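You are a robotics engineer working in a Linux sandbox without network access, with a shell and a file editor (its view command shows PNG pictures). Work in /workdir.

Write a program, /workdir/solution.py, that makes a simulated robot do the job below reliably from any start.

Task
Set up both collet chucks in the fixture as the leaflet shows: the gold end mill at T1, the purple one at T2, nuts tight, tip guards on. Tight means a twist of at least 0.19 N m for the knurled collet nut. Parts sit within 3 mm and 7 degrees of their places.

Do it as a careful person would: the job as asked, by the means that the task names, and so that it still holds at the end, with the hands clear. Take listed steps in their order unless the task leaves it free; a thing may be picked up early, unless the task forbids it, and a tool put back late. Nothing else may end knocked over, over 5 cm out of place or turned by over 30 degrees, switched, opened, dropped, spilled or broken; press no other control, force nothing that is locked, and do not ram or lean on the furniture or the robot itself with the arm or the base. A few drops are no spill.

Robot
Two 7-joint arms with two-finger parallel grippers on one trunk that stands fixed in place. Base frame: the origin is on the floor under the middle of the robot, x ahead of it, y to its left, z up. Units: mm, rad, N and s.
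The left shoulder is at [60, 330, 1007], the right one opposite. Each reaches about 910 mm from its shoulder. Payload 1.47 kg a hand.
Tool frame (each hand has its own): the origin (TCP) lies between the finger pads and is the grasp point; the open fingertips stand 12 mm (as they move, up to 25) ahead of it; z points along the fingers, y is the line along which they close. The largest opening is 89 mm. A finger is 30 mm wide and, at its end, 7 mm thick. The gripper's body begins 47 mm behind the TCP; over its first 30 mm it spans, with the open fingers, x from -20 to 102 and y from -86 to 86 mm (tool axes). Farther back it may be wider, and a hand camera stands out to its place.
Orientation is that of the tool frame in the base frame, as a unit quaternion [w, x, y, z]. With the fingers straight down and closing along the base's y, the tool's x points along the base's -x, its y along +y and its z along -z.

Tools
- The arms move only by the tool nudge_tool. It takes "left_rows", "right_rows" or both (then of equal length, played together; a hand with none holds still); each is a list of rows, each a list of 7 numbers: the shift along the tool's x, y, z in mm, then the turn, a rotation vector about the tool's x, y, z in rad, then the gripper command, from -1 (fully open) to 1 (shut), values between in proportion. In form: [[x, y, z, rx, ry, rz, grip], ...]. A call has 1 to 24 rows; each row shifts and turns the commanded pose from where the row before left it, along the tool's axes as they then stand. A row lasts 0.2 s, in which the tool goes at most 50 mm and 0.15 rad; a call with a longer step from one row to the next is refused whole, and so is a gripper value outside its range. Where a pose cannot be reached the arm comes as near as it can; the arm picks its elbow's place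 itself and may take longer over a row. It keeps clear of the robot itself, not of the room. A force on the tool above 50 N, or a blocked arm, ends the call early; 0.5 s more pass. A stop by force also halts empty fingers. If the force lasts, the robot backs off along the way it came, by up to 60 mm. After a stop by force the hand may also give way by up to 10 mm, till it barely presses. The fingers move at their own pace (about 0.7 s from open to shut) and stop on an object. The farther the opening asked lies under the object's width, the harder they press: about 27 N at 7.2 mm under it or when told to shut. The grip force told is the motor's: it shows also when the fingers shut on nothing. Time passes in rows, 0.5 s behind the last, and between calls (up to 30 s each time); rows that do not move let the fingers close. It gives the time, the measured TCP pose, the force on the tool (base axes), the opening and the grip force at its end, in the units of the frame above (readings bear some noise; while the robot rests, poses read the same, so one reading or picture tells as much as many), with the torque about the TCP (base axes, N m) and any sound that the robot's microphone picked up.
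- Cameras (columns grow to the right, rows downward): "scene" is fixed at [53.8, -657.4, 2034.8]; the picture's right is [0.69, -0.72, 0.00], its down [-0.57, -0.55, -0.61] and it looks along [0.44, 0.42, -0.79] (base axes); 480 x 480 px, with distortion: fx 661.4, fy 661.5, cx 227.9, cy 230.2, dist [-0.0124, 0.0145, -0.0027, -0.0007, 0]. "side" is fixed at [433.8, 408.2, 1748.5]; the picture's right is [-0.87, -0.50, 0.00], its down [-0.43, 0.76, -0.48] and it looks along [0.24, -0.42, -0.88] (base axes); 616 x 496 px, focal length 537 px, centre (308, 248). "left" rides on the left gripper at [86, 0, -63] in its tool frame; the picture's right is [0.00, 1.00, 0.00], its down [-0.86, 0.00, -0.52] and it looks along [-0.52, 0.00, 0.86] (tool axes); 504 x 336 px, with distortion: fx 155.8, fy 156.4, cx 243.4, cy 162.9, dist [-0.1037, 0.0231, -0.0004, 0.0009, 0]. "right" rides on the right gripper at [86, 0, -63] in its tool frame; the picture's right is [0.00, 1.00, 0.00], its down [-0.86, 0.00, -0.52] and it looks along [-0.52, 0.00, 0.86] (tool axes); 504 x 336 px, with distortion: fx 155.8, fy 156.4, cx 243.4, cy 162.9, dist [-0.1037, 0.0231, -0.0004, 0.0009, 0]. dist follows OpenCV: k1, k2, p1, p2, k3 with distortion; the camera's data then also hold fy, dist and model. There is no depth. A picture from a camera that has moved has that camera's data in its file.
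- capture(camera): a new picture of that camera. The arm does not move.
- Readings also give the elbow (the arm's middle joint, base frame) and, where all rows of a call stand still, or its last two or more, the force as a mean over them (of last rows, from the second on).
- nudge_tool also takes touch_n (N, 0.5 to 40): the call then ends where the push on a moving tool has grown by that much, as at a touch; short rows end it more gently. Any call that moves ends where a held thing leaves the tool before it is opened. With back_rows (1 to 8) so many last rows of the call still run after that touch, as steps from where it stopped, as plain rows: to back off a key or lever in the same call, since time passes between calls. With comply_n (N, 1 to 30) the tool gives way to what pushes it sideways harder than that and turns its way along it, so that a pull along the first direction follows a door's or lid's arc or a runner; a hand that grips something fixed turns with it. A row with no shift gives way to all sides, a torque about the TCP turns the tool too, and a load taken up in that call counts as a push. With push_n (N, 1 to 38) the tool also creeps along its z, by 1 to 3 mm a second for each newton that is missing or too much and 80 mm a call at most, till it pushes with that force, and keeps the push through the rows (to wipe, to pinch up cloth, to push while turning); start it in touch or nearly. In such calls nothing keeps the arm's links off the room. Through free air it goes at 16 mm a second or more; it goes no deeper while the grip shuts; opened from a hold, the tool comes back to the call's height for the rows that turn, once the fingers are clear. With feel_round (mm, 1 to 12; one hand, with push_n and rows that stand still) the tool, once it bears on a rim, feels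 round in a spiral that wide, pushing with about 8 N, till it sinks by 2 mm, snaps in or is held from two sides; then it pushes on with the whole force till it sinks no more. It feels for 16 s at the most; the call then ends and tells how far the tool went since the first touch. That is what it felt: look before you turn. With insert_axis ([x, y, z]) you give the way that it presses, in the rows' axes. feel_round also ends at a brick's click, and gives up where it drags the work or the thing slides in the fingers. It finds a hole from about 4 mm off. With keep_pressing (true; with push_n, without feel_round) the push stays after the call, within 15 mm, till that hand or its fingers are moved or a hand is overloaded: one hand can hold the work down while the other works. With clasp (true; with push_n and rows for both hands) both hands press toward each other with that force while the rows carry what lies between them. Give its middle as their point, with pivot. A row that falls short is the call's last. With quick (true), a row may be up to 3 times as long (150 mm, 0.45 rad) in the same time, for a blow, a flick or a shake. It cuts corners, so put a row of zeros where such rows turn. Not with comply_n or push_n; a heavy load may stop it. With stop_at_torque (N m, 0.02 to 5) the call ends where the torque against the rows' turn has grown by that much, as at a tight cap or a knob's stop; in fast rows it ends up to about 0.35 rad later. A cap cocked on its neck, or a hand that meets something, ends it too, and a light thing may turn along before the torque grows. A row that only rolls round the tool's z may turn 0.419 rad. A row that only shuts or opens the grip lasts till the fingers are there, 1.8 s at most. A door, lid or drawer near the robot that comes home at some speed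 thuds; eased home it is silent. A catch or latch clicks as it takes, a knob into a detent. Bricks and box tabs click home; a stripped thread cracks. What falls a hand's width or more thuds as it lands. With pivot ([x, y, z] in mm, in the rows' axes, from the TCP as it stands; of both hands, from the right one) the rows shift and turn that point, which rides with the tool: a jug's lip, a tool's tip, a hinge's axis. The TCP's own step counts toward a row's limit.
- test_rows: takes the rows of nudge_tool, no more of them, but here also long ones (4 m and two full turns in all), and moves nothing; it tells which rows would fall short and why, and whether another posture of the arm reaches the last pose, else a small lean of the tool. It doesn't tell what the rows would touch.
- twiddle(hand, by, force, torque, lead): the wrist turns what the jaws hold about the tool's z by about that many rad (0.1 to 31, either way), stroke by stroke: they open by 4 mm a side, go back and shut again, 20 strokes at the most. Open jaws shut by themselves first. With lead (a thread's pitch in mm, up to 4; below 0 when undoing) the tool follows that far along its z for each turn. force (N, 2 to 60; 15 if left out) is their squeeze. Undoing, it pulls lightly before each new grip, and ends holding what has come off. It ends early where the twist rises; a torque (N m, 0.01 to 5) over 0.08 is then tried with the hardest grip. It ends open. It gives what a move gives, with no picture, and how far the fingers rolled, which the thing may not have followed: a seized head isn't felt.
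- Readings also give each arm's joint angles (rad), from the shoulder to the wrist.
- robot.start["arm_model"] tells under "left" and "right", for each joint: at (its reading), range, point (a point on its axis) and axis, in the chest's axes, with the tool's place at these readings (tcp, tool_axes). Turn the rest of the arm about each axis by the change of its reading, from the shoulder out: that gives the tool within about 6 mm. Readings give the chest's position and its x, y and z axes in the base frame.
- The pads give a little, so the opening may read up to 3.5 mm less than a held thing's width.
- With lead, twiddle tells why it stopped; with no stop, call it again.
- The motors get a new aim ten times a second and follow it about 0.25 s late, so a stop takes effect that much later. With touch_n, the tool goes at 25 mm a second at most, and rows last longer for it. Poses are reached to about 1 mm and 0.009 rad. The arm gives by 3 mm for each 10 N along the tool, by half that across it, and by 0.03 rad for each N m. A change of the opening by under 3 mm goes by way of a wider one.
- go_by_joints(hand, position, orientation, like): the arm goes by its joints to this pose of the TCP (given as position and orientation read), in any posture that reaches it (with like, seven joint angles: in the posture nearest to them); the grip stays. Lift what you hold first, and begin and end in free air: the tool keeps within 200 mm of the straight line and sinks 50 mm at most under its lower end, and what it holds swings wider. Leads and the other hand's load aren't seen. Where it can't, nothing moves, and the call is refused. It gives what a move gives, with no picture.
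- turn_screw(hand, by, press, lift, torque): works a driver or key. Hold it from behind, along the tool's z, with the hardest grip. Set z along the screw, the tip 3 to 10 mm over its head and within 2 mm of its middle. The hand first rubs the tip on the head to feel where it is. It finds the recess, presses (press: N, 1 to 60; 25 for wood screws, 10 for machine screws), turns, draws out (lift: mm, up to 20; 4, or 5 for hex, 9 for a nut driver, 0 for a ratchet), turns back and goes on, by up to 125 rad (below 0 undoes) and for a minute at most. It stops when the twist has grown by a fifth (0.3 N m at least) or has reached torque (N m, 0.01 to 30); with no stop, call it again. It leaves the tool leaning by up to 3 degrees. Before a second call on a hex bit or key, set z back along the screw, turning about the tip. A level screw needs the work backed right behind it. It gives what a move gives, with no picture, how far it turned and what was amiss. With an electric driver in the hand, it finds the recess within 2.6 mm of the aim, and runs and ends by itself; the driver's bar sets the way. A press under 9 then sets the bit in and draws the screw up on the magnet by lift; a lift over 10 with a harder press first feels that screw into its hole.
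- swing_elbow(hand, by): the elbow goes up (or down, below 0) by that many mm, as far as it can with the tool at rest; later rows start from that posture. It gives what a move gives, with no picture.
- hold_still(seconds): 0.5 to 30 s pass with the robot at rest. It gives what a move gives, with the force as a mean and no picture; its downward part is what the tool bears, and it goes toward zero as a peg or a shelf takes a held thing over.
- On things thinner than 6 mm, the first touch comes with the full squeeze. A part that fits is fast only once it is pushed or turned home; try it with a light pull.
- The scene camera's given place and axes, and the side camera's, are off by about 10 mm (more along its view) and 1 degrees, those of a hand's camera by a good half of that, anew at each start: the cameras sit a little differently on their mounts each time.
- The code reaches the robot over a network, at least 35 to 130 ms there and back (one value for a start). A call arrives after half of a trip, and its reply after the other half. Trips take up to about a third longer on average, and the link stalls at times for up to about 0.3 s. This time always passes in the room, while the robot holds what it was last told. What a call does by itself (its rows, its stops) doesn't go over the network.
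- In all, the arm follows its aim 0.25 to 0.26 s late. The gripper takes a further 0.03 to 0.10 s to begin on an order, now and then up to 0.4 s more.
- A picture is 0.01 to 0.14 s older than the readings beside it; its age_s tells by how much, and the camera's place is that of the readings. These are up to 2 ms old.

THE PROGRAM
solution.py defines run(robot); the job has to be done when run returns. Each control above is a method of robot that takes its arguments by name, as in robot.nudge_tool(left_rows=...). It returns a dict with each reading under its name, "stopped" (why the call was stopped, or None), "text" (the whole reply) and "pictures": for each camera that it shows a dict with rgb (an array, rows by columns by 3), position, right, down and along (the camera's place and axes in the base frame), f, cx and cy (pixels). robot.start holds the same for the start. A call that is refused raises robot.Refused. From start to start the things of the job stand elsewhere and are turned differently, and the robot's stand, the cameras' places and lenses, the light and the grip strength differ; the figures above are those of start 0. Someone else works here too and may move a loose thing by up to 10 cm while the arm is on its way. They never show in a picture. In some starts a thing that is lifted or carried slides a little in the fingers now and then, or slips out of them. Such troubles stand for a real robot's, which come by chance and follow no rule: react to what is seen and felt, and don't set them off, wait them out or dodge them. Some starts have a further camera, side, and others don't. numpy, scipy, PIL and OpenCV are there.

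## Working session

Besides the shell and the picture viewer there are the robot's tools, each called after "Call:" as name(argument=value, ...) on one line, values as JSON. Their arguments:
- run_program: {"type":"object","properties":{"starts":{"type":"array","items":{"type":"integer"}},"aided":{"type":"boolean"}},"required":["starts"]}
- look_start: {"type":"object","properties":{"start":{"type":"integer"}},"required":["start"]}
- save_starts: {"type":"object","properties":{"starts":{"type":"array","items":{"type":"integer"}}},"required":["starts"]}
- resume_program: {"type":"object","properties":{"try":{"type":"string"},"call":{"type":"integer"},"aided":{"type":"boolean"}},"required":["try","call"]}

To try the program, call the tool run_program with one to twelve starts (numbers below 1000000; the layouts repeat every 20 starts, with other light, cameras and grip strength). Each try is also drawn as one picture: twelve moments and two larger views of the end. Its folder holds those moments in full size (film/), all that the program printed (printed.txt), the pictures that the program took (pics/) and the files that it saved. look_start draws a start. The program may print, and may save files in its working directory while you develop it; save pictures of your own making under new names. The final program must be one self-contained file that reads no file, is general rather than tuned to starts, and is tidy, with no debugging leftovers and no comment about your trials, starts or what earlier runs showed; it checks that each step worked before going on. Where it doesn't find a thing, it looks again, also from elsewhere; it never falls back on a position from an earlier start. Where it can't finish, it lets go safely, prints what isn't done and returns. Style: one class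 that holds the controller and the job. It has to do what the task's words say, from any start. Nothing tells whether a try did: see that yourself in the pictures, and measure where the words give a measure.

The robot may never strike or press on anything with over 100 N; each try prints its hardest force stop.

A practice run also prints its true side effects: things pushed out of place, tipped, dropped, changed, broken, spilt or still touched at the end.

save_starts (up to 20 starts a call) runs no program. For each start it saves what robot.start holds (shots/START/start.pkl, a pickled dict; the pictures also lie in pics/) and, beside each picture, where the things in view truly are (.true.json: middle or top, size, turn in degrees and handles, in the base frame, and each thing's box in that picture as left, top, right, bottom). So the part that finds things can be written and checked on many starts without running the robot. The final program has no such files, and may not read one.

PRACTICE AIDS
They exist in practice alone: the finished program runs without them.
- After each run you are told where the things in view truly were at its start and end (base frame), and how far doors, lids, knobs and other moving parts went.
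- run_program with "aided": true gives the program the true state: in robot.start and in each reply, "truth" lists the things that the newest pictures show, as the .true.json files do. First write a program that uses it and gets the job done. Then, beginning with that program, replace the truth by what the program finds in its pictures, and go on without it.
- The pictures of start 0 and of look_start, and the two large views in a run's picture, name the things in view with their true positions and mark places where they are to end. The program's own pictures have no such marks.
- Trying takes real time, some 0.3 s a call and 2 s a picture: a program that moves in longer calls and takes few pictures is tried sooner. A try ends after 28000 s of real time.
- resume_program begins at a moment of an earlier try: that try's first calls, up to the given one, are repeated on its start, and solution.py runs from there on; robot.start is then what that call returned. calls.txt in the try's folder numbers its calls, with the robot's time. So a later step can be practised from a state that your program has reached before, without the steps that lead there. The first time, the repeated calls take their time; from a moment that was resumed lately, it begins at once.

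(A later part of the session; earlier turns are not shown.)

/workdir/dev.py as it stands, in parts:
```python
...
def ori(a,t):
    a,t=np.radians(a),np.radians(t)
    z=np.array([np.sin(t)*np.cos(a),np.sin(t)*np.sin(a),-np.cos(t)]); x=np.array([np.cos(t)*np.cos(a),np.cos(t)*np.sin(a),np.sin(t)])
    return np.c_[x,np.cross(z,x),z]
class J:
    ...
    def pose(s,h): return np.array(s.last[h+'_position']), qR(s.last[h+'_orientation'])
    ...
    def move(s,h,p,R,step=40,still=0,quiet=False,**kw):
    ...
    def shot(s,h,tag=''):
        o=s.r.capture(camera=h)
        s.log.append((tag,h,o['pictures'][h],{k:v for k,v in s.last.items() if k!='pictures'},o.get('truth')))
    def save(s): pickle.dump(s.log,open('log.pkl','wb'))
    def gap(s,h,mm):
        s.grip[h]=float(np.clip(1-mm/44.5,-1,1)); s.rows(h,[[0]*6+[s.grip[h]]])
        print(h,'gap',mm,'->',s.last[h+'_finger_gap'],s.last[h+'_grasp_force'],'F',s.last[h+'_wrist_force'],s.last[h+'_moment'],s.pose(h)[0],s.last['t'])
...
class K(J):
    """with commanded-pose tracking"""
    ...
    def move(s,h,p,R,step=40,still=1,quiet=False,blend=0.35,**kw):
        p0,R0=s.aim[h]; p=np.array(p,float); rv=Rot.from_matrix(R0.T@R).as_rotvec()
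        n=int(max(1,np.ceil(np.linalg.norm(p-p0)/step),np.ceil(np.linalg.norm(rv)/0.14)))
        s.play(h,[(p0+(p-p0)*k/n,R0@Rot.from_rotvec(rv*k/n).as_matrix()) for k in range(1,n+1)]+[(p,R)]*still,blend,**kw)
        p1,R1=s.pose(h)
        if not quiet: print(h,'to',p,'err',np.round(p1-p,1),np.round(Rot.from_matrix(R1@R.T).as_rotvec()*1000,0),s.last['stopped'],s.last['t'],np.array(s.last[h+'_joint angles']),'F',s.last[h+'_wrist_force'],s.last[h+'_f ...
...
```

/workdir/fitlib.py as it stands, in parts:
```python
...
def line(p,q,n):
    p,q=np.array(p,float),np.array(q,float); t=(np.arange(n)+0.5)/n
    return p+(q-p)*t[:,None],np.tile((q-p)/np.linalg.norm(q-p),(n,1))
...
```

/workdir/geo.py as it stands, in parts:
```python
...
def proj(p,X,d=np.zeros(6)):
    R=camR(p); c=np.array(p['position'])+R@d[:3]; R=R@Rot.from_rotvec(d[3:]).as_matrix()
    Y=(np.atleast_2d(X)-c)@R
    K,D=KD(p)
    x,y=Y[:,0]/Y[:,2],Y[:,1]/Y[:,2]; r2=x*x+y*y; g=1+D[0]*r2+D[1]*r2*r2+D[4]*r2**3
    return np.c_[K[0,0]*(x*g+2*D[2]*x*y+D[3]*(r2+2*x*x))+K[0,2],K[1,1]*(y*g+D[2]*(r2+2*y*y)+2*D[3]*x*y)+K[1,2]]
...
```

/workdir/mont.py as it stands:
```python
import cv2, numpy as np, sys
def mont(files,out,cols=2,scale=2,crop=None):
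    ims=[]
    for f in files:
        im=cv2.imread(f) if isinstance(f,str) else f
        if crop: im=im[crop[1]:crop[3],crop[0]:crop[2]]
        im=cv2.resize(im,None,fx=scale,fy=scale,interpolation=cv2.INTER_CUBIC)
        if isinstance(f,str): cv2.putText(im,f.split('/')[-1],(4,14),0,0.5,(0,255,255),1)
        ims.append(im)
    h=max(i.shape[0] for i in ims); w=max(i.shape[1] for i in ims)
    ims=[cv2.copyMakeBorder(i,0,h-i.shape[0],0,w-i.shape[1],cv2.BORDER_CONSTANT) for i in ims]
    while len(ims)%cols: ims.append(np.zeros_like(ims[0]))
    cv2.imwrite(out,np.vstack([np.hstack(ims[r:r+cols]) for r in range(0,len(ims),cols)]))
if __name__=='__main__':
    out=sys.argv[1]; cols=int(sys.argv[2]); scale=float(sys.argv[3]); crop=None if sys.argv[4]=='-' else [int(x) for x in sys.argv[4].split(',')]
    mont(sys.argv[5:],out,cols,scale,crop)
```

View /workdir/v/a.png

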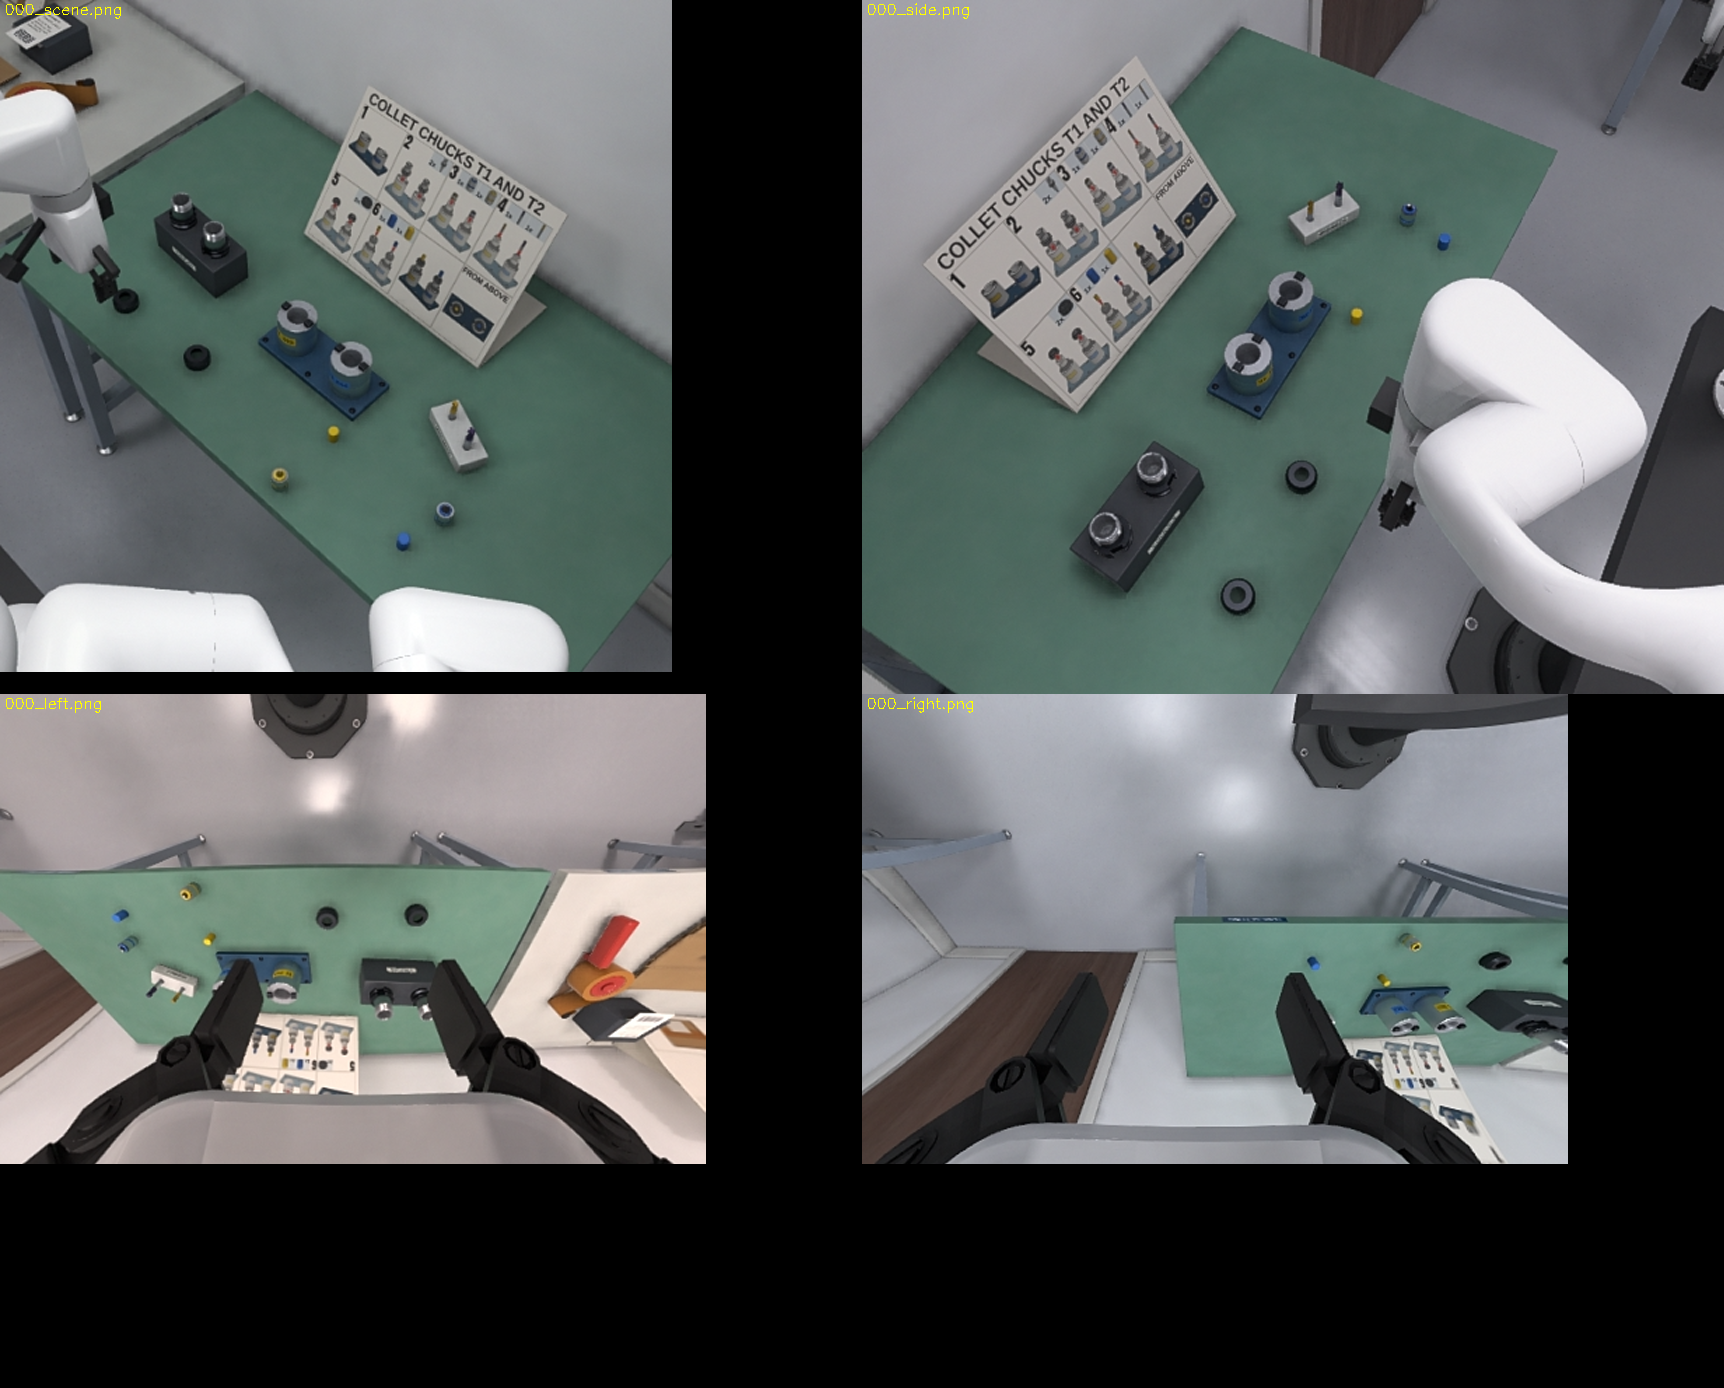

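```bash
cd /workdir; cat > sheet.py <<'E'
import sys,pickle,cv2,numpy as np
from mont import mont
def sheet(run,sel=None,out='v/a.png',cols=3,scale=1.2,crop=None):
    L=pickle.load(open(f'runs/{run}/log.pkl','rb')); ims=[]
    for i,l in enumerate(L):
        if sel is not None and i not in sel: continue
        im=l[2]['rgb'][...,::-1].copy()
        if crop: im=im[crop[1]:crop[3],crop[0]:crop[2]]
        im=cv2.resize(im,None,fx=scale,fy=scale,interpolation=cv2.INTER_CUBIC)
        cv2.putText(im,f'{i} {l[0]} {l[1]}',(4,14),0,0.5,(0,255,255),1); ims.append(im)
    mont(ims,out,cols,1)
if __name__=='__main__':
    L=pickle.load(open(f'runs/{sys.argv[1]}/log.pkl','rb')); print([(i,l[0],l[1]) for i,l in enumerate(L)])
    sheet(sys.argv[1],eval(sys.argv[2]),cols=int(sys.argv[3]),scale=float(sys.argv[4]),crop=eval(sys.argv[5]) if len(sys.argv)>5 else None)
E
python3 sheet.py 007_start1 "range(0,20)" 4 1.4 "(100,20,400,280)"
```

```text
[(0, 'hover collet chuck', 'left'), (1, 'near collet chuck', 'left'), (2, 'pre collet chuck', 'left'), (3, 'held collet chuck', 'left'), (4, 'chuck over', 'left'), (5, 'observer', 'right'), (6, 'chuck placed', 'left'), (7, 'hover collet chuck', 'left'), (8, 'near collet chuck', 'left'), (9, 'pre collet chuck', 'left'), (10, 'held collet chuck', 'left'), (11, 'chuck over', 'left'), (12, 'observer', 'right'), (13, 'chuck placed', 'left'), (14, 'hover yellow ringed', 'right'), (15, 'near yellow ringed', 'right'), (16, 'pre yellow ringed', 'right'), (17, 'held yellow ringed', 'right'), (18, 'over', 'right'), (19, 'observer', 'left'), (20, 'observer', 'left'), (21, 'placed', 'right'), (22, 'observer', 'left'), (23, 'hover blue ringed', 'right'), (24, 'near blue ringed', 'right'), (25, 'pre blue ringed', 'right'), (26, 'held blue ringed', 'right'),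 (27, 'over', 'right'), (28, 'observer', 'left'), (29, 'observer', 'left'), (30, 'placed', 'right'), (31, 'observer', 'left')]
```

View /workdir/v/a.png

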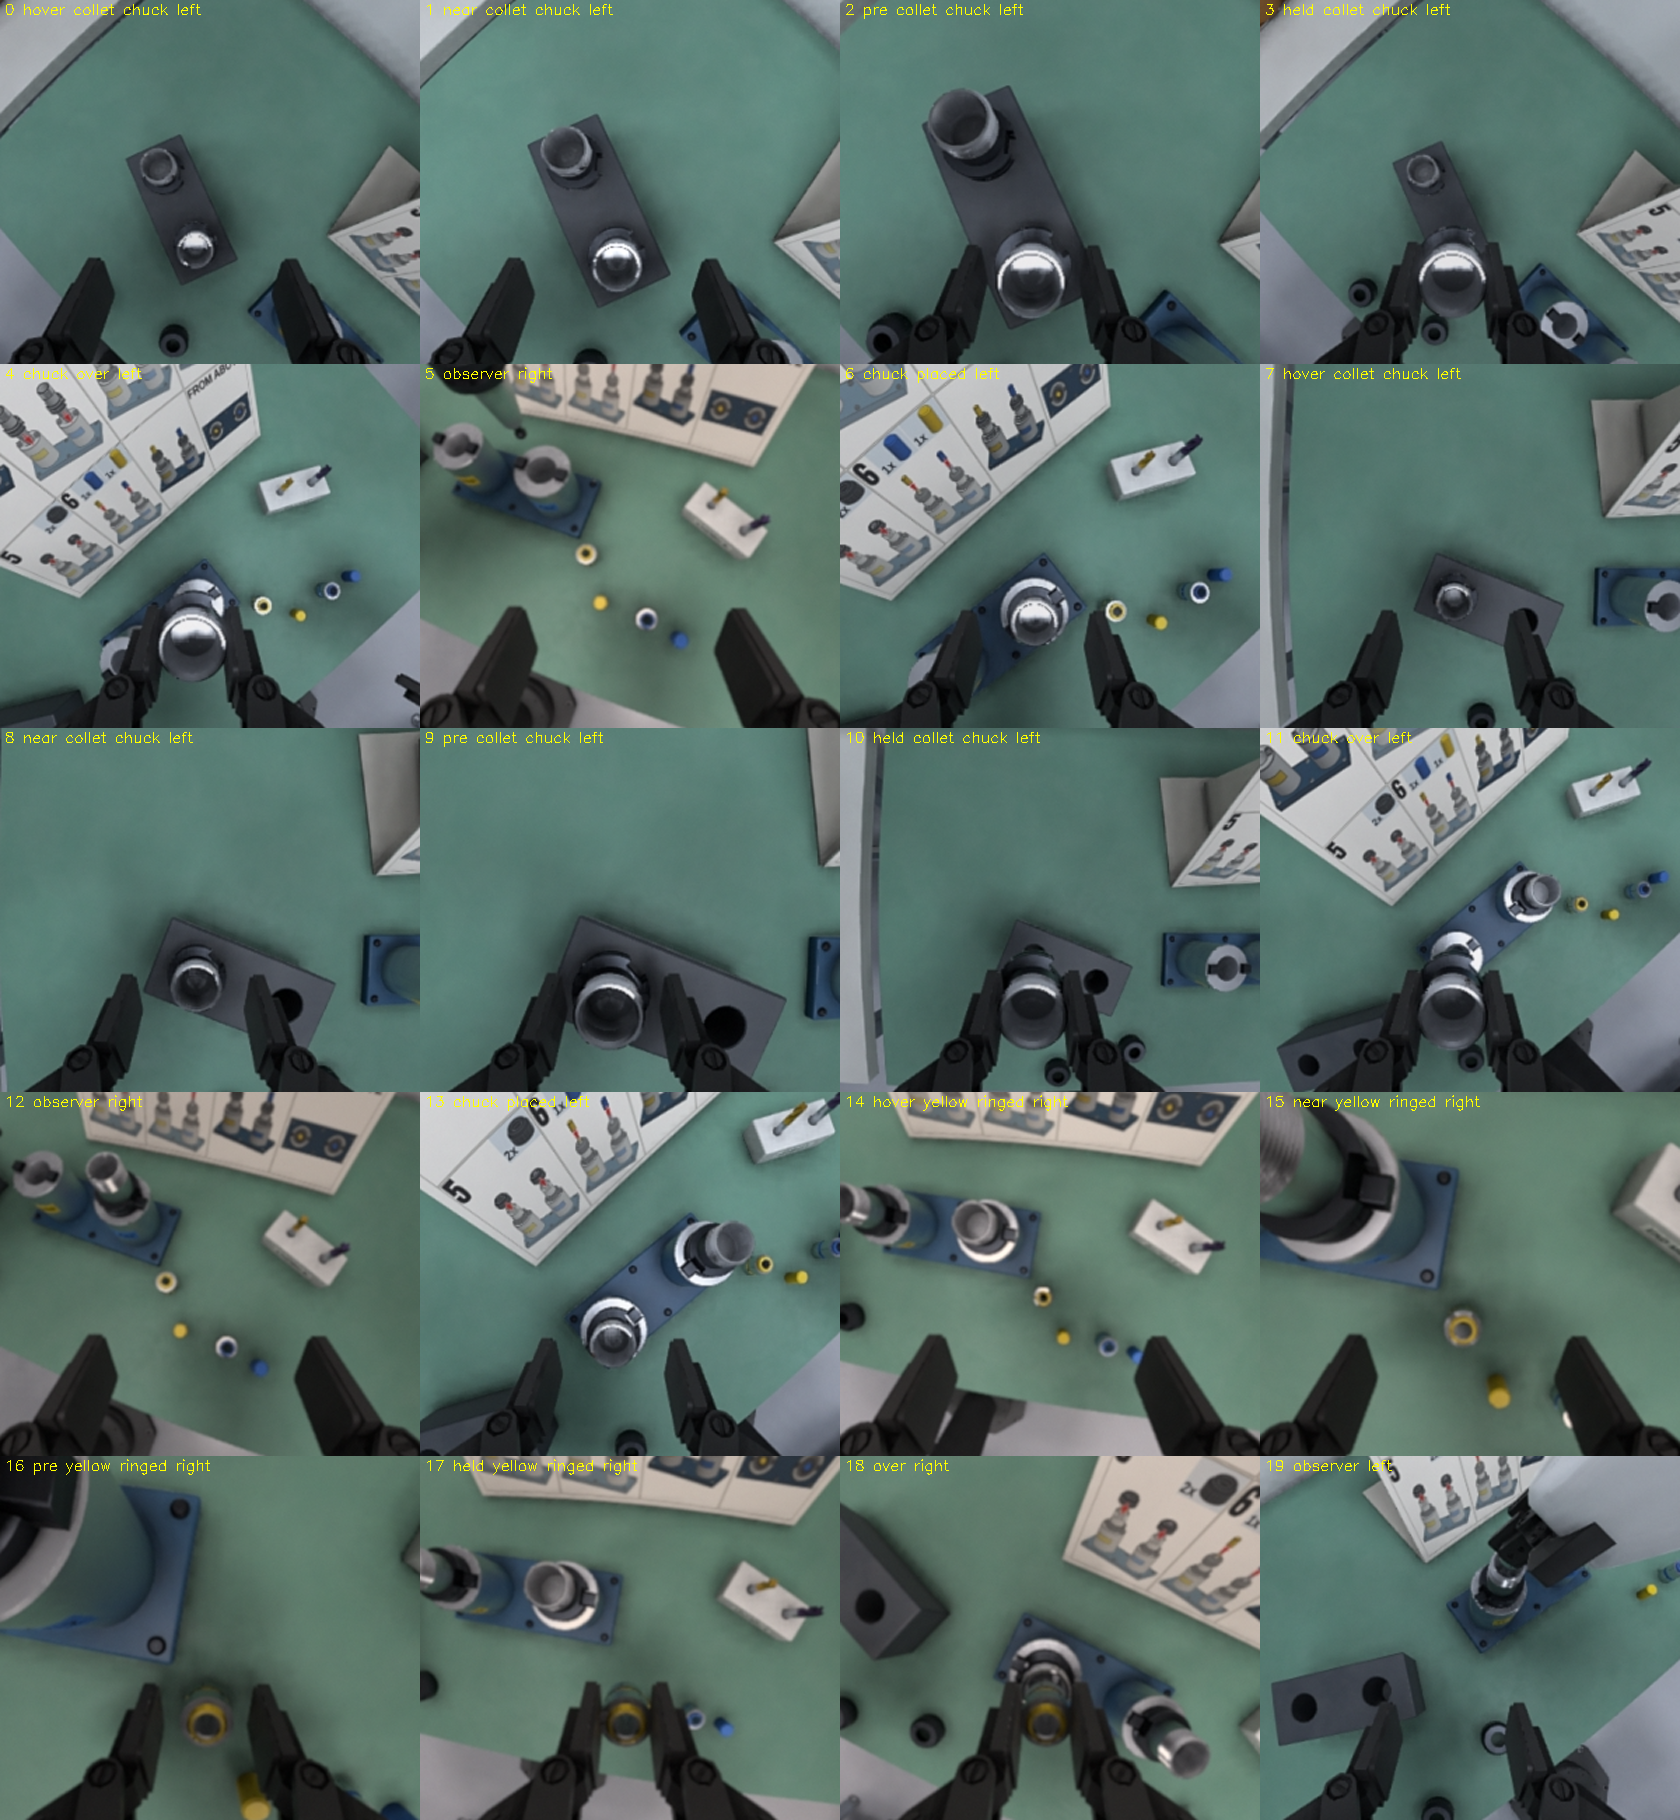

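```bash
cd /workdir; python3 - <<'E'
import pickle,numpy as np
np.set_printoptions(precision=2,suppress=True,linewidth=200)
s=pickle.load(open('shots/0/start.pkl','rb'))
print(s.keys())
for h in ('left','right'):
    m=s['arm_model'][h]
    for k,v in m.items(): print(h,k,np.array(v).tolist())
print({k:v for k,v in s['pictures']['left'].items() if k!='rgb'})
for i in range(20):
    s=pickle.load(open(f'shots/{i}/start.pkl','rb')); print(i,s['left_position'],s['right_position'],s['chest position'],list(s['pictures']))
L=pickle.load(open('runs/006_start0/log.pkl','rb'))
for l in L[-2:]:
    print([t for t in l[4] if 'yellow ringed' in t['name']])
E
cat > solution.py <<'E'
import sys; sys.path.insert(0,'/workdir')
from dev import *
def quat(R):
    q=Rot.from_matrix(R).as_quat(); return [float(q[3]),*map(float,q[:3])]
def run(robot):
    j=K(robot)
    for h,sg in (('left',1),('right',-1)):
        like=list(j.last[h+'_joint angles']); like[6]=0
        r=robot.go_by_joints(hand=h,position=[450,sg*330,1000],orientation=quat(ori(0,20)),like=like)
        print(r['text']); j.last=r; j.aim[h]=j.pose(h)
    for rows in ([[0,0,100,0,0,0,-1]],[[400,0,0,0,0,0,-1],[100,0,0,0,0,0,-1]],[[0,0,0,0,0,3.0,-1],[0,0,0,0,0,1.0,-1]]):
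        r=robot.test_rows(left_rows=rows); print({k:v for k,v in r.items() if k!='pictures'})
    j.move('left',[520,130,1000],ori(-90,75)); 
    for az in (90,0,-90):
        j.move('right',[520,-70,900],ori(az,0))
        for g in ((89,50,10) if az!=0 else (50,)):
            j.gap('right',g); j.shot('left','hand %d %d'%(az,g)); j.shot('right','own %d'%g)
    j.save()
E
```

```text
dict_keys(['stopped', 'text', 't', 'left_position', 'left_orientation', 'left_wrist_force', 'left_moment', 'left_finger_gap', 'left_grasp_force', 'left_joint angles', 'left_elbow', 'right_position', 'right_orientation', 'right_wrist_force', 'right_moment', 'right_finger_gap', 'right_grasp_force', 'right_joint angles', 'right_elbow', 'chest position', 'chest axes', 'pictures', 'arm_model'])
left at [0.93148, -0.18309, -0.41556, 1.95267, -0.07522, 1.35734, -2.60298]
left range [[-3.05433, 3.05433], [-2.02458, 2.05949], [-3.05433, 3.05433], [-0.05236, 3.15905], [-3.05433, 3.05433], [-1.65806, 3.10669], [-3.05433, 3.05433]]
left point [[60.0, 330.0, 0.0], [60.0, 330.0, 0.0], [28.2, 372.8, 288.1], [73.4, 347.5, 296.8], [377.8, 172.6, 299.8], [377.8, 172.6, 299.8], [443.1, 133.6, 202.8]]
left axis [[0.0, 0.0, -1.0], [0.8025, 0.5966, 0.0], [0.1086, -0.1461, -0.9833], [0.4974, 0.8644, -0.0735], [-0.8392, 0.5009, 0.2119], [0.5126, 0.8587, 0.0], [0.0, 0.0, 1.0]]
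left slides [False, False, False, False, False, False, False]
left tcp [443.1, 133.6, 53.0]
left tool_axes [[-1.0, -0.0004, 0.0], [-0.0004, 1.0, 0.0], [0.0, 0.0, -1.0]]
right at [-0.7285, -0.26442, -0.0288, 2.12564, -0.00785, 1.2802, 2.38761]
right range [[-3.05433, 3.05433], [-2.02458, 2.05949], [-3.05433, 3.05433], [-0.05236, 3.15905], [-3.05433, 3.05433], [-1.65806, 3.10669], [-3.05433, 3.05433]]
right point [[60.0, -330.0, 0.0], [60.0, -330.0, 0.0], [2.9, -279.0, 282.8], [39.7, -313.9, 296.5], [294.6, -554.2, 272.7], [294.6, -554.2, 272.7], [350.0, -606.2, 175.7]]
right axis [[0.0, 0.0, 1.0], [0.6658, 0.7462, 0.0], [-0.195, 0.174, 0.9653], [0.6862, 0.7274, 0.0075], [0.6984, -0.6559, -0.2865], [0.6846, 0.729, 0.0], [0.0001, -0.0001, -1.0]]
right slides [False, False, False, False, False, False, False]
right tcp [350.1, -606.2, 25.9]
right tool_axes [[-1.0, 0.0, -0.0001], [0.0, 1.0, -0.0001], [0.0001, -0.0001, -1.0]]
{'position': array([ 357. ,  134.2, 1123. ]), 'right': array([-0.,  1.,  0.]), 'down': array([ 0.86, -0.  ,  0.52]), 'along': array([ 0.52,  0.  , -0.86]), 'f': 155.8, 'cx': 243.4, 'cy': 162.9, 'fy': 156.4, 'dist': array([-0.1 ,  0.02, -0.  ,  0.  ,  0.  ]), 'model': 'radial', 'age_s': 0.033}
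0 [443.0, 133.7, 1059.9] [350.2, -606.1, 1032.9] [-0.1, 0.1, 1007.1] ['scene', 'right', 'left', 'side']
1 [363.5, 145.7, 1084.3] [340.9, -615.6, 1116.1] [0.0, 0.0, 1006.9] ['scene', 'right', 'left', 'side']
2 [442.4, 676.4, 995.4] [427.5, -177.5, 1039.2] [0.2, -0.2, 1007.2] ['scene', 'right', 'left', 'side']
3 [343.6, 188.1, 1112.5] [438.8, -680.6, 995.5] [0.1, 0.0, 1007.0] ['scene', 'right', 'left', 'side']
4 [363.3, 145.7, 1116.8] [333.3, -622.8, 1124.5] [-0.0, 0.0, 1006.9] ['scene', 'right', 'left', 'side']
5 [366.3, 138.4, 1088.8] [339.3, -617.1, 1039.0] [-0.0, 0.2, 1006.9] ['scene', 'right', 'left', 'side']
6 [431.3, 168.4, 1020.7] [337.7, -618.7, 1105.0] [-0.2, 0.1, 1006.9] ['scene', 'right', 'left', 'side']
7 [360.6, 152.5, 1105.6] [413.5, -208.0, 1067.6] [0.0, -0.0, 1007.1] ['scene', 'right', 'left', 'side']
8 [422.7, 188.5, 1032.7] [414.3, -206.6, 1074.0] [-0.0, -0.1, 1006.9] ['scene', 'right', 'left', 'side']
9 [426.7, 179.2, 1064.5] [343.4, -612.9, 1043.2] [0.0, 0.1, 1007.0] ['scene', 'right', 'left', 'side']
10 [432.7, 164.3, 1031.8] [427.9, -176.4, 1060.9] [0.1, -0.2, 1006.9] ['scene', 'right', 'left', 'side']
11 [368.5, 132.3, 1090.9] [413.6, -207.6, 1059.2] [0.1, -0.1, 1006.9] ['scene', 'right', 'left', 'side']
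12 [372.1, 121.8, 1084.8] [442.8, -676.3, 995.5] [-0.0, -0.0, 1007.1] ['scene', 'right', 'left', 'side']
13 [433.6, 161.6, 1032.7] [342.8, -613.8, 1085.3] [0.2, 0.0, 1007.0] ['scene', 'right', 'left', 'side']
14 [375.0, 112.9, 1115.9] [460.8, -268.5, 1019.8] [0.0, 0.3, 1007.0] ['scene', 'right', 'left', 'side']
15 [351.5, 173.6, 1110.7] [358.8, -596.5, 1054.7] [0.2, 0.3, 1007.0] ['scene', 'right', 'left', 'side']
16 [445.6, 673.0, 995.5] [346.8, -609.7, 1105.9] [0.1, -0.2, 1006.9] ['scene', 'right', 'left', 'side']
17 [446.0, 124.0, 1042.5] [339.5, -617.1, 1054.3] [-0.1, 0.1, 1006.9] ['scene', 'right', 'left', 'side']
18 [441.2, 139.8, 1046.4] [436.0, -155.4, 1046.2] [-0.1, -0.1, 1007.1] ['scene', 'right', 'left', 'side']
19 [373.5, 117.6, 1120.1] [349.4, -606.9, 1107.0] [0.0, -0.2, 1007.0] ['scene', 'right', 'left', 'side']
[{'name': 'yellow ringed collet', 'centre': [499.0, -110.0, 753.0], 'size': [26.0, 26.0, 36.0], 'yaw': -162.0, 'tilt': 90, 'foot_top_z': [740.0, 766.0]}]
[{'name': 'yellow ringed collet', 'centre': [499.0, -110.0, 753.0], 'size': [26.0, 26.0, 36.0], 'yaw': -162.0, 'tilt': 90, 'foot_top_z': [740.0, 766.0]}]
```

Call:
run_program(starts=[0], aided=true)

```text
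start 0: the program ran to its end; ended at 30 s after 31 calls; force stops 0; side effects: none; picture: runs/011_start0/film.png
truly, at the start (base frame, mm): collet chuck middle [738.0, 304.0, 807.0], turned -31.0 degrees; yellow ringed collet middle [518.0, -161.0, 758.0], turned 101.0 degrees; gold coated end mill middle [781.0, -280.0, 779.0], turned 64.0 degrees; yellow tip guard middle [635.0, -163.0, 752.0], turned 75.0 degrees; collet chuck middle [732.0, 214.0, 807.0], turned 11.0 degrees; blue ringed collet middle [649.0, -376.0, 758.0], turned 120.0 degrees; purple coated end mill middle [756.0, -331.0, 782.0], turned 104.0 degrees; blue tip guard middle [576.0, -360.0, 752.0], turned 78.0 degrees; knurled collet nut middle [583.0, 102.0, 751.0], turned 82.0 degrees; knurled collet nut middle [575.0, 280.0, 751.0], turned 75.0 degrees; chuck stand middle [735.0, 259.0, 777.0], turned -93.0 degrees
truly, at the end (base frame, mm): collet chuck middle [738.0, 304.0, 807.0], turned -31.0 degrees; yellow ringed collet middle [518.0, -161.0, 758.0], turned 101.0 degrees; gold coated end mill middle [781.0, -280.0, 779.0], turned 64.0 degrees; yellow tip guard middle [635.0, -163.0, 752.0], turned 75.0 degrees; collet chuck middle [732.0, 214.0, 807.0], turned 11.0 degrees; blue ringed collet middle [649.0, -376.0, 758.0], turned 120.0 degrees; purple coated end mill middle [756.0, -331.0, 782.0], turned 104.0 degrees; blue tip guard middle [576.0, -360.0, 752.0], turned 78.0 degrees; knurled collet nut middle [583.0, 102.0, 751.0], turned 82.0 degrees; knurled collet nut middle [575.0, 280.0, 751.0], turned 75.0 degrees; chuck stand middle [735.0, 259.0, 777.0], turned -93.0 degrees; end mill stand middle [769.0, -305.0, 755.0], turned -116.0 degrees
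me': 'yellow tip guard', 'centre': [635.0, -163.0, 752.0], 'size': [17.0, 17.0, 25.0], 'yaw': 75.0, 'tilt': 0, 'foot_top_z': [740.0, 765.0]}, {'name': 'collet chuck', 'centre': [732.0, 214.0, 807.0], 'size': [47.0, 50.0, 118.0], 'yaw': 11.0, 'tilt': 0, 'foot_top_z': [748.0, 866.0]}, {'name': 'blue ringed collet', 'centre': [649.0, -376.0, 758.0], 'size': [26.0, 26.0, 36.0], 'yaw': 120.0, 'tilt': 0, 'foot_top_z': [740.0, 776.0]}, {'name': 'purple coated end mill', 'centre': [756.0, -331.0, 782.0], 'size': [12.0, 12.0, 73.0], 'yaw': 104.0, 'tilt': 0, 'foot_top_z': [746.0, 819.0]}, {'name': 'blue tip guard', 'centre': [576.0, -360.0, 752.0], 'size': [19.0, 19.0, 25.0], 'yaw': 78.0, 'tilt': 0, 'foot_top_z': [740.0, 765.0]}, {'name': 'knurled collet nut', 'centre': [583.0, 102.0, 751.0], 'size': [45.0, 45.0, 22.0], 'yaw': 82.0, 'tilt': 0, 'foot_top_z': [740.0, 762.0]}, {'name': 'knurled collet nut', 'centre': [575.0, 280.0, 751.0], 'size': [45.0, 45.0, 22.0], 'yaw': 75.0, 'tilt': 0, 'foot_top_z': [740.0, 762.0]}, {'name': 'chuck stand', 'centre': [735.0, 259.0, 777.0], 'size': [170.0, 76.0, 74.0], 'yaw': -93.0, 'tilt': 0, 'foot_top_z': [740.0, 814.0]}, {'name': 'end mill stand', 'centre': [769.0, -305.0, 755.0], 'size': [110.0, 50.0, 30.0], 'yaw': -116.0, 'tilt': 0, 'foot_top_z': [740.0, 770.0]}]}
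left to [ 520.  130. 1000.] err [ 0.2 -0.7  0.7] [-2. -2. -7.] None 12.4 [ 1.83 -1.66 -1.48  2.23 -0.55  0.76 -1.08] F [0.2, 0.1, 0.3] 88.7
right to [520. -70. 900.] err [ 1.3 -0.8 -2.6] [ 3. -0. -3.] None 15.6 [-0.14  0.34  0.72  1.91 -0.27  0.99 -0.87] F [-0.1, -0.6, -0.2] 88.7
right gap 89 -> 88.7 0.1 F [0.8, 0.4, 0.5] [-0.02, -0.02, 0.01] [521.5 -70.5 897.5] 16.3
right gap 50 -> 50.1 0.2 F [1.6, -0.4, -0.3] [0.0, -0.02, 0.02] [521.5 -70.5 897.7] 17.6
right gap 10 -> 10.0 0.1 F [0.3, -0.1, 0.0] [0.03, -0.01, 0.01] [521.5 -70.5 897.8] 18.8
right to [520. -70. 900.] err [ 0.9 -0.8  0.2] [-2.  6.  0.] None 22.1 [ 0.08  0.29  0.47  1.9  -0.16  0.99  0.62] F [-0.7, -0.1, -0.1] 10.0
right gap 50 -> 50.0 0.1 F [0.2, -0.3, -0.3] [-0.01, 0.02, 0.04] [520.9 -70.8 900.2] 23.2
right to [520. -70. 900.] err [ 0.4 -0.9  0.6] [-3. -0. -1.] None 26.5 [ 0.27  0.27  0.26  1.91 -0.09  0.98  2.15] F [0.2, 1.0, 0.5] 50.0
right gap 89 -> 88.8 0.1 F [-0.5, -0.1, -0.8] [0.02, 0.0, -0.04] [520.4 -70.9 900.6] 27.6
right gap 50 -> 50.1 0.1 F [-0.8, -0.1, -0.2] [0.01, 0.01, 0.01] [520.4 -70.9 900.6] 28.9
right gap 10 -> 10.2 0.2 F [0.2, -0.2, 1.1] [-0.02, -0.01, 0.0] [520.4 -70.9 900.6] 30.1
```

```bash
cd /workdir; grep -v "^left_\|^right_\|^chest" runs/011_start0/printed.txt | cut -c1-520 | head -20; python3 sheet.py 011_start0 "[0,2,4,6,8,12,1,3,5]" 3 1.2
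```

```text
t: 5.2
t: 8.9
{'stopped': None, 'text': 'every row is in reach', 'every row is in reach': '', 'truth': [{'name': 'collet chuck', 'centre': [738.0, 304.0, 807.0], 'size': [47.0, 50.0, 118.0], 'yaw': -31.0, 'tilt': 0, 'foot_top_z': [748.0, 866.0]}, {'name': 'yellow ringed collet', 'centre': [518.0, -161.0, 758.0], 'size': [26.0, 26.0, 36.0], 'yaw': 101.0, 'tilt': 0, 'foot_top_z': [740.0, 776.0]}, {'name': 'gold coated end mill', 'centre': [781.0, -280.0, 779.0], 'size': [10.0, 10.0, 66.0], 'yaw': 64.0, 'tilt': 0, 'foot_top_z': [74
{'stopped': None, 'text': 'left hand would fall short: row 1, 2 (row 1: the arm is stretched; short by 49.0 mm and 0.0 rad; no clear posture reaches the last pose from here)', 'left hand would fall short': 'row 1, 2 (row 1: the arm is stretched; short by 49.0 mm and 0.0 rad; no clear posture reaches the last pose from here)', 'truth': [{'name': 'collet chuck', 'centre': [738.0, 304.0, 807.0], 'size': [47.0, 50.0, 118.0], 'yaw': -31.0, 'tilt': 0, 'foot_top_z': [748.0, 866.0]}, {'name': 'yellow ringed collet', 'centr
{'stopped': None, 'text': 'every row is in reach', 'every row is in reach': '', 'truth': [{'name': 'collet chuck', 'centre': [738.0, 304.0, 807.0], 'size': [47.0, 50.0, 118.0], 'yaw': -31.0, 'tilt': 0, 'foot_top_z': [748.0, 866.0]}, {'name': 'yellow ringed collet', 'centre': [518.0, -161.0, 758.0], 'size': [26.0, 26.0, 36.0], 'yaw': 101.0, 'tilt': 0, 'foot_top_z': [740.0, 776.0]}, {'name': 'gold coated end mill', 'centre': [781.0, -280.0, 779.0], 'size': [10.0, 10.0, 66.0], 'yaw': 64.0, 'tilt': 0, 'foot_top_z': [74
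left to [ 520.  130. 1000.] err [ 0.2 -0.7  0.7] [-2. -2. -7.] None 12.4 [ 1.83 -1.66 -1.48  2.23 -0.55  0.76 -1.08] F [0.2, 0.1, 0.3] 88.7
right to [520. -70. 900.] err [ 1.3 -0.8 -2.6] [ 3. -0. -3.] None 15.6 [-0.14  0.34  0.72  1.91 -0.27  0.99 -0.87] F [-0.1, -0.6, -0.2] 88.7
right gap 89 -> 88.7 0.1 F [0.8, 0.4, 0.5] [-0.02, -0.02, 0.01] [521.5 -70.5 897.5] 16.3
right gap 50 -> 50.1 0.2 F [1.6, -0.4, -0.3] [0.0, -0.02, 0.02] [521.5 -70.5 897.7] 17.6
right gap 10 -> 10.0 0.1 F [0.3, -0.1, 0.0] [0.03, -0.01, 0.01] [521.5 -70.5 897.8] 18.8
right to [520. -70. 900.] err [ 0.9 -0.8  0.2] [-2.  6.  0.] None 22.1 [ 0.08  0.29  0.47  1.9  -0.16  0.99  0.62] F [-0.7, -0.1, -0.1] 10.0
right gap 50 -> 50.0 0.1 F [0.2, -0.3, -0.3] [-0.01, 0.02, 0.04] [520.9 -70.8 900.2] 23.2
right to [520. -70. 900.] err [ 0.4 -0.9  0.6] [-3. -0. -1.] None 26.5 [ 0.27  0.27  0.26  1.91 -0.09  0.98  2.15] F [0.2, 1.0, 0.5] 50.0
right gap 89 -> 88.8 0.1 F [-0.5, -0.1, -0.8] [0.02, 0.0, -0.04] [520.4 -70.9 900.6] 27.6
right gap 50 -> 50.1 0.1 F [-0.8, -0.1, -0.2] [0.01, 0.01, 0.01] [520.4 -70.9 900.6] 28.9
right gap 10 -> 10.2 0.2 F [0.2, -0.2, 1.1] [-0.02, -0.01, 0.0] [520.4 -70.9 900.6] 30.1
[(0, 'hand 90 89', 'left'), (1, 'own 89', 'right'), (2, 'hand 90 50', 'left'), (3, 'own 50', 'right'), (4, 'hand 90 10', 'left'), (5, 'own 10', 'right'), (6, 'hand 0 50', 'left'), (7, 'own 50', 'right'), (8, 'hand -90 89', 'left'), (9, 'own 89', 'right'), (10, 'hand -90 50', 'left'), (11, 'own 50', 'right'), (12, 'hand -90 10', 'left'), (13, 'own 10', 'right')]
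```

View /workdir/v/a.png

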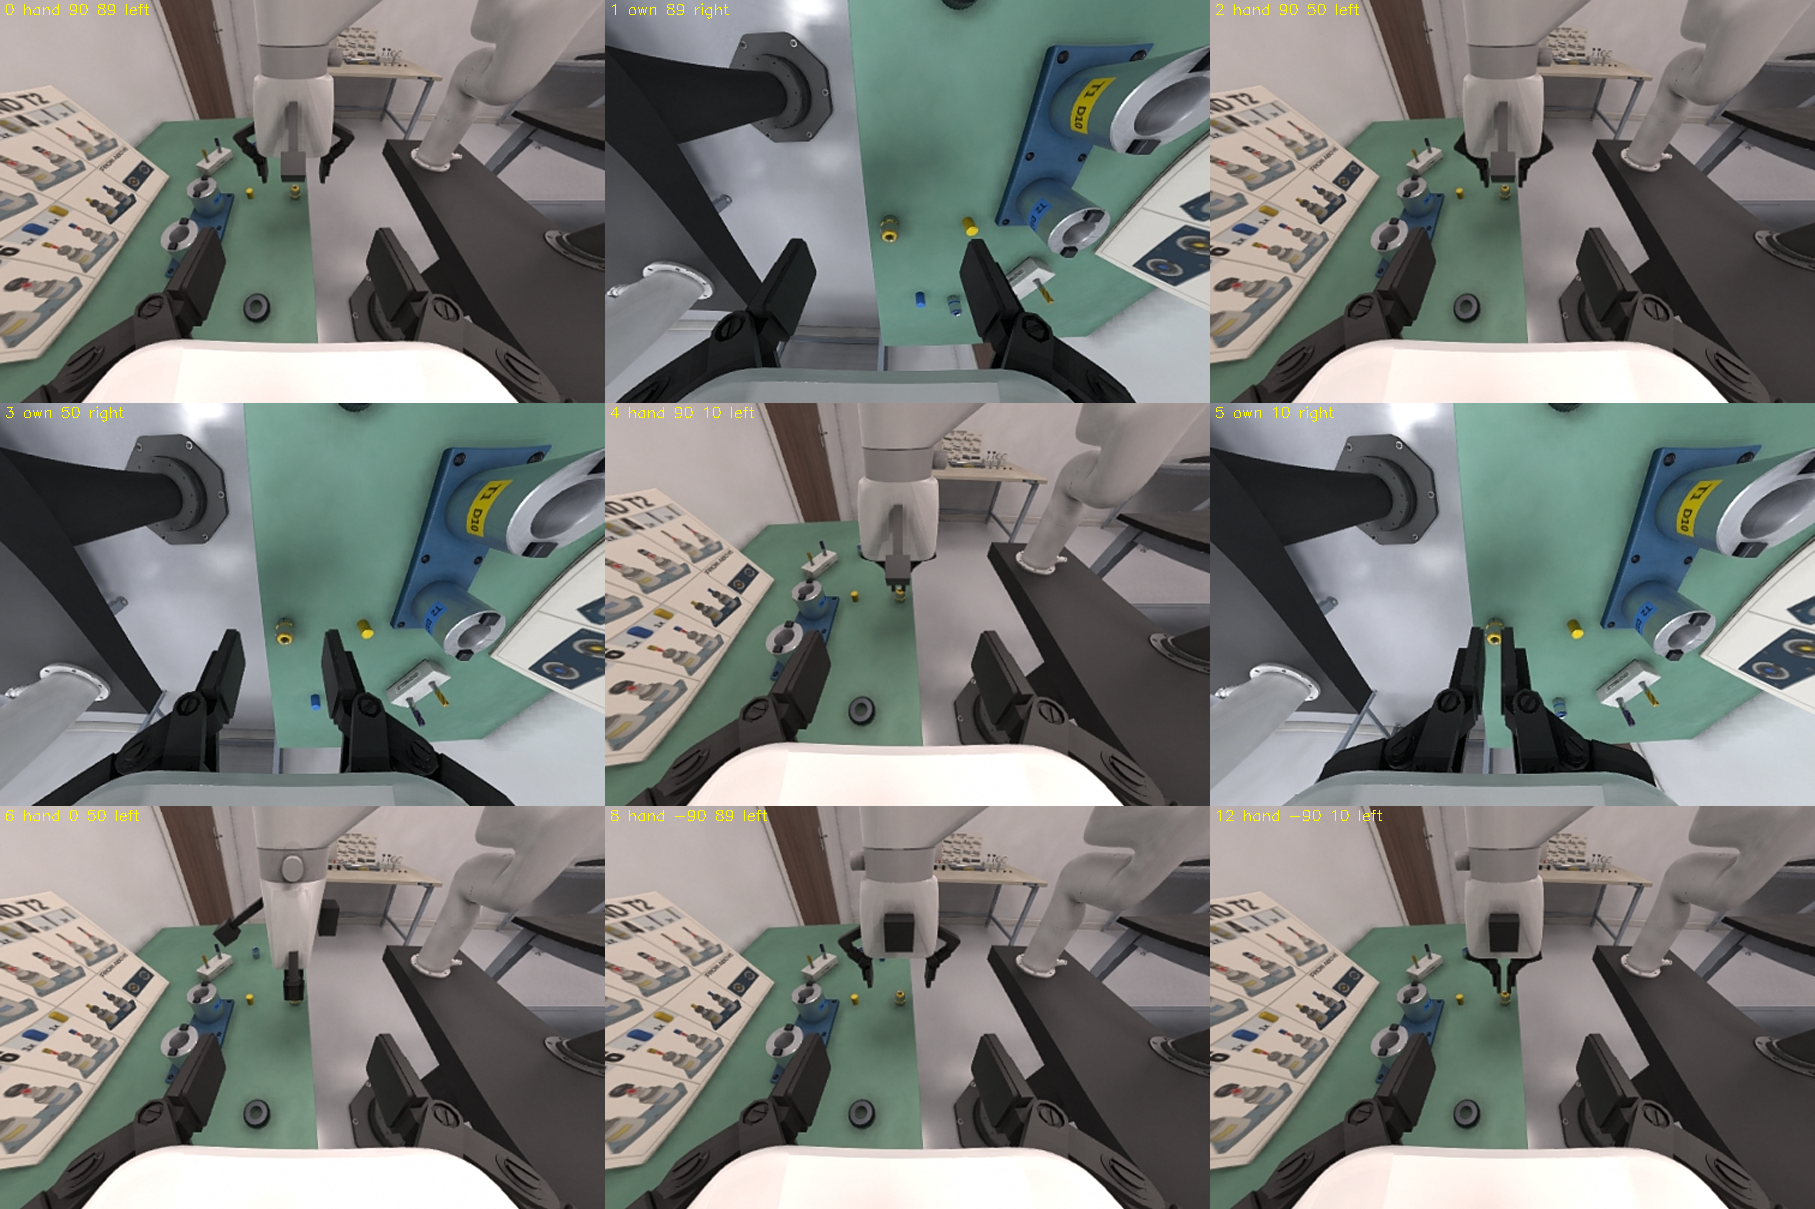

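```bash
cd /workdir; cat > t5.py <<'E'
from geo import *; from dev import qR; from mont import mont
L=pickle.load(open('runs/011_start0/log.pkl','rb')); d=pickle.load(open('v/x.pkl','rb'))[11:17]
ims=[]
for k,ax in ((8,1),(10,1),(12,1),(6,0)):
    l=L[k]; p=np.array(l[3]['right_position']); R=qR(l[3]['right_orientation'])
    a=np.arange(-120,120,0.5); z=np.arange(-260,40,0.5); A,Z=np.meshgrid(a,z); X=np.zeros((A.size,3)); X[:,ax]=A.ravel(); X[:,2]=Z.ravel()
    uv=proj(l[2],X@R.T+p,d).reshape(*A.shape,2).astype(np.float32)
    im=cv2.remap(l[2]['rgb'],uv[...,0],uv[...,1],cv2.INTER_CUBIC)[...,::-1].copy()
    for v in range(-120,121,20):
        cv2.line(im,((v+120)*2,0),((v+120)*2,600),(0,0,255) if v==0 else (255,200,0),1); cv2.putText(im,str(v),((v+120)*2,12),0,0.35,(0,0,0))
    for v in range(-260,41,20):
        cv2.line(im,(0,(v+260)*2),(480,(v+260)*2),(0,0,255) if v==0 else (255,200,0),1); cv2.putText(im,str(v),(0,(v+260)*2),0,0.35,(0,0,0))
    ims.append(im)
mont(ims,'v/a.png',4,1)
E
python3 t5.py
```

```text
(no output)
```

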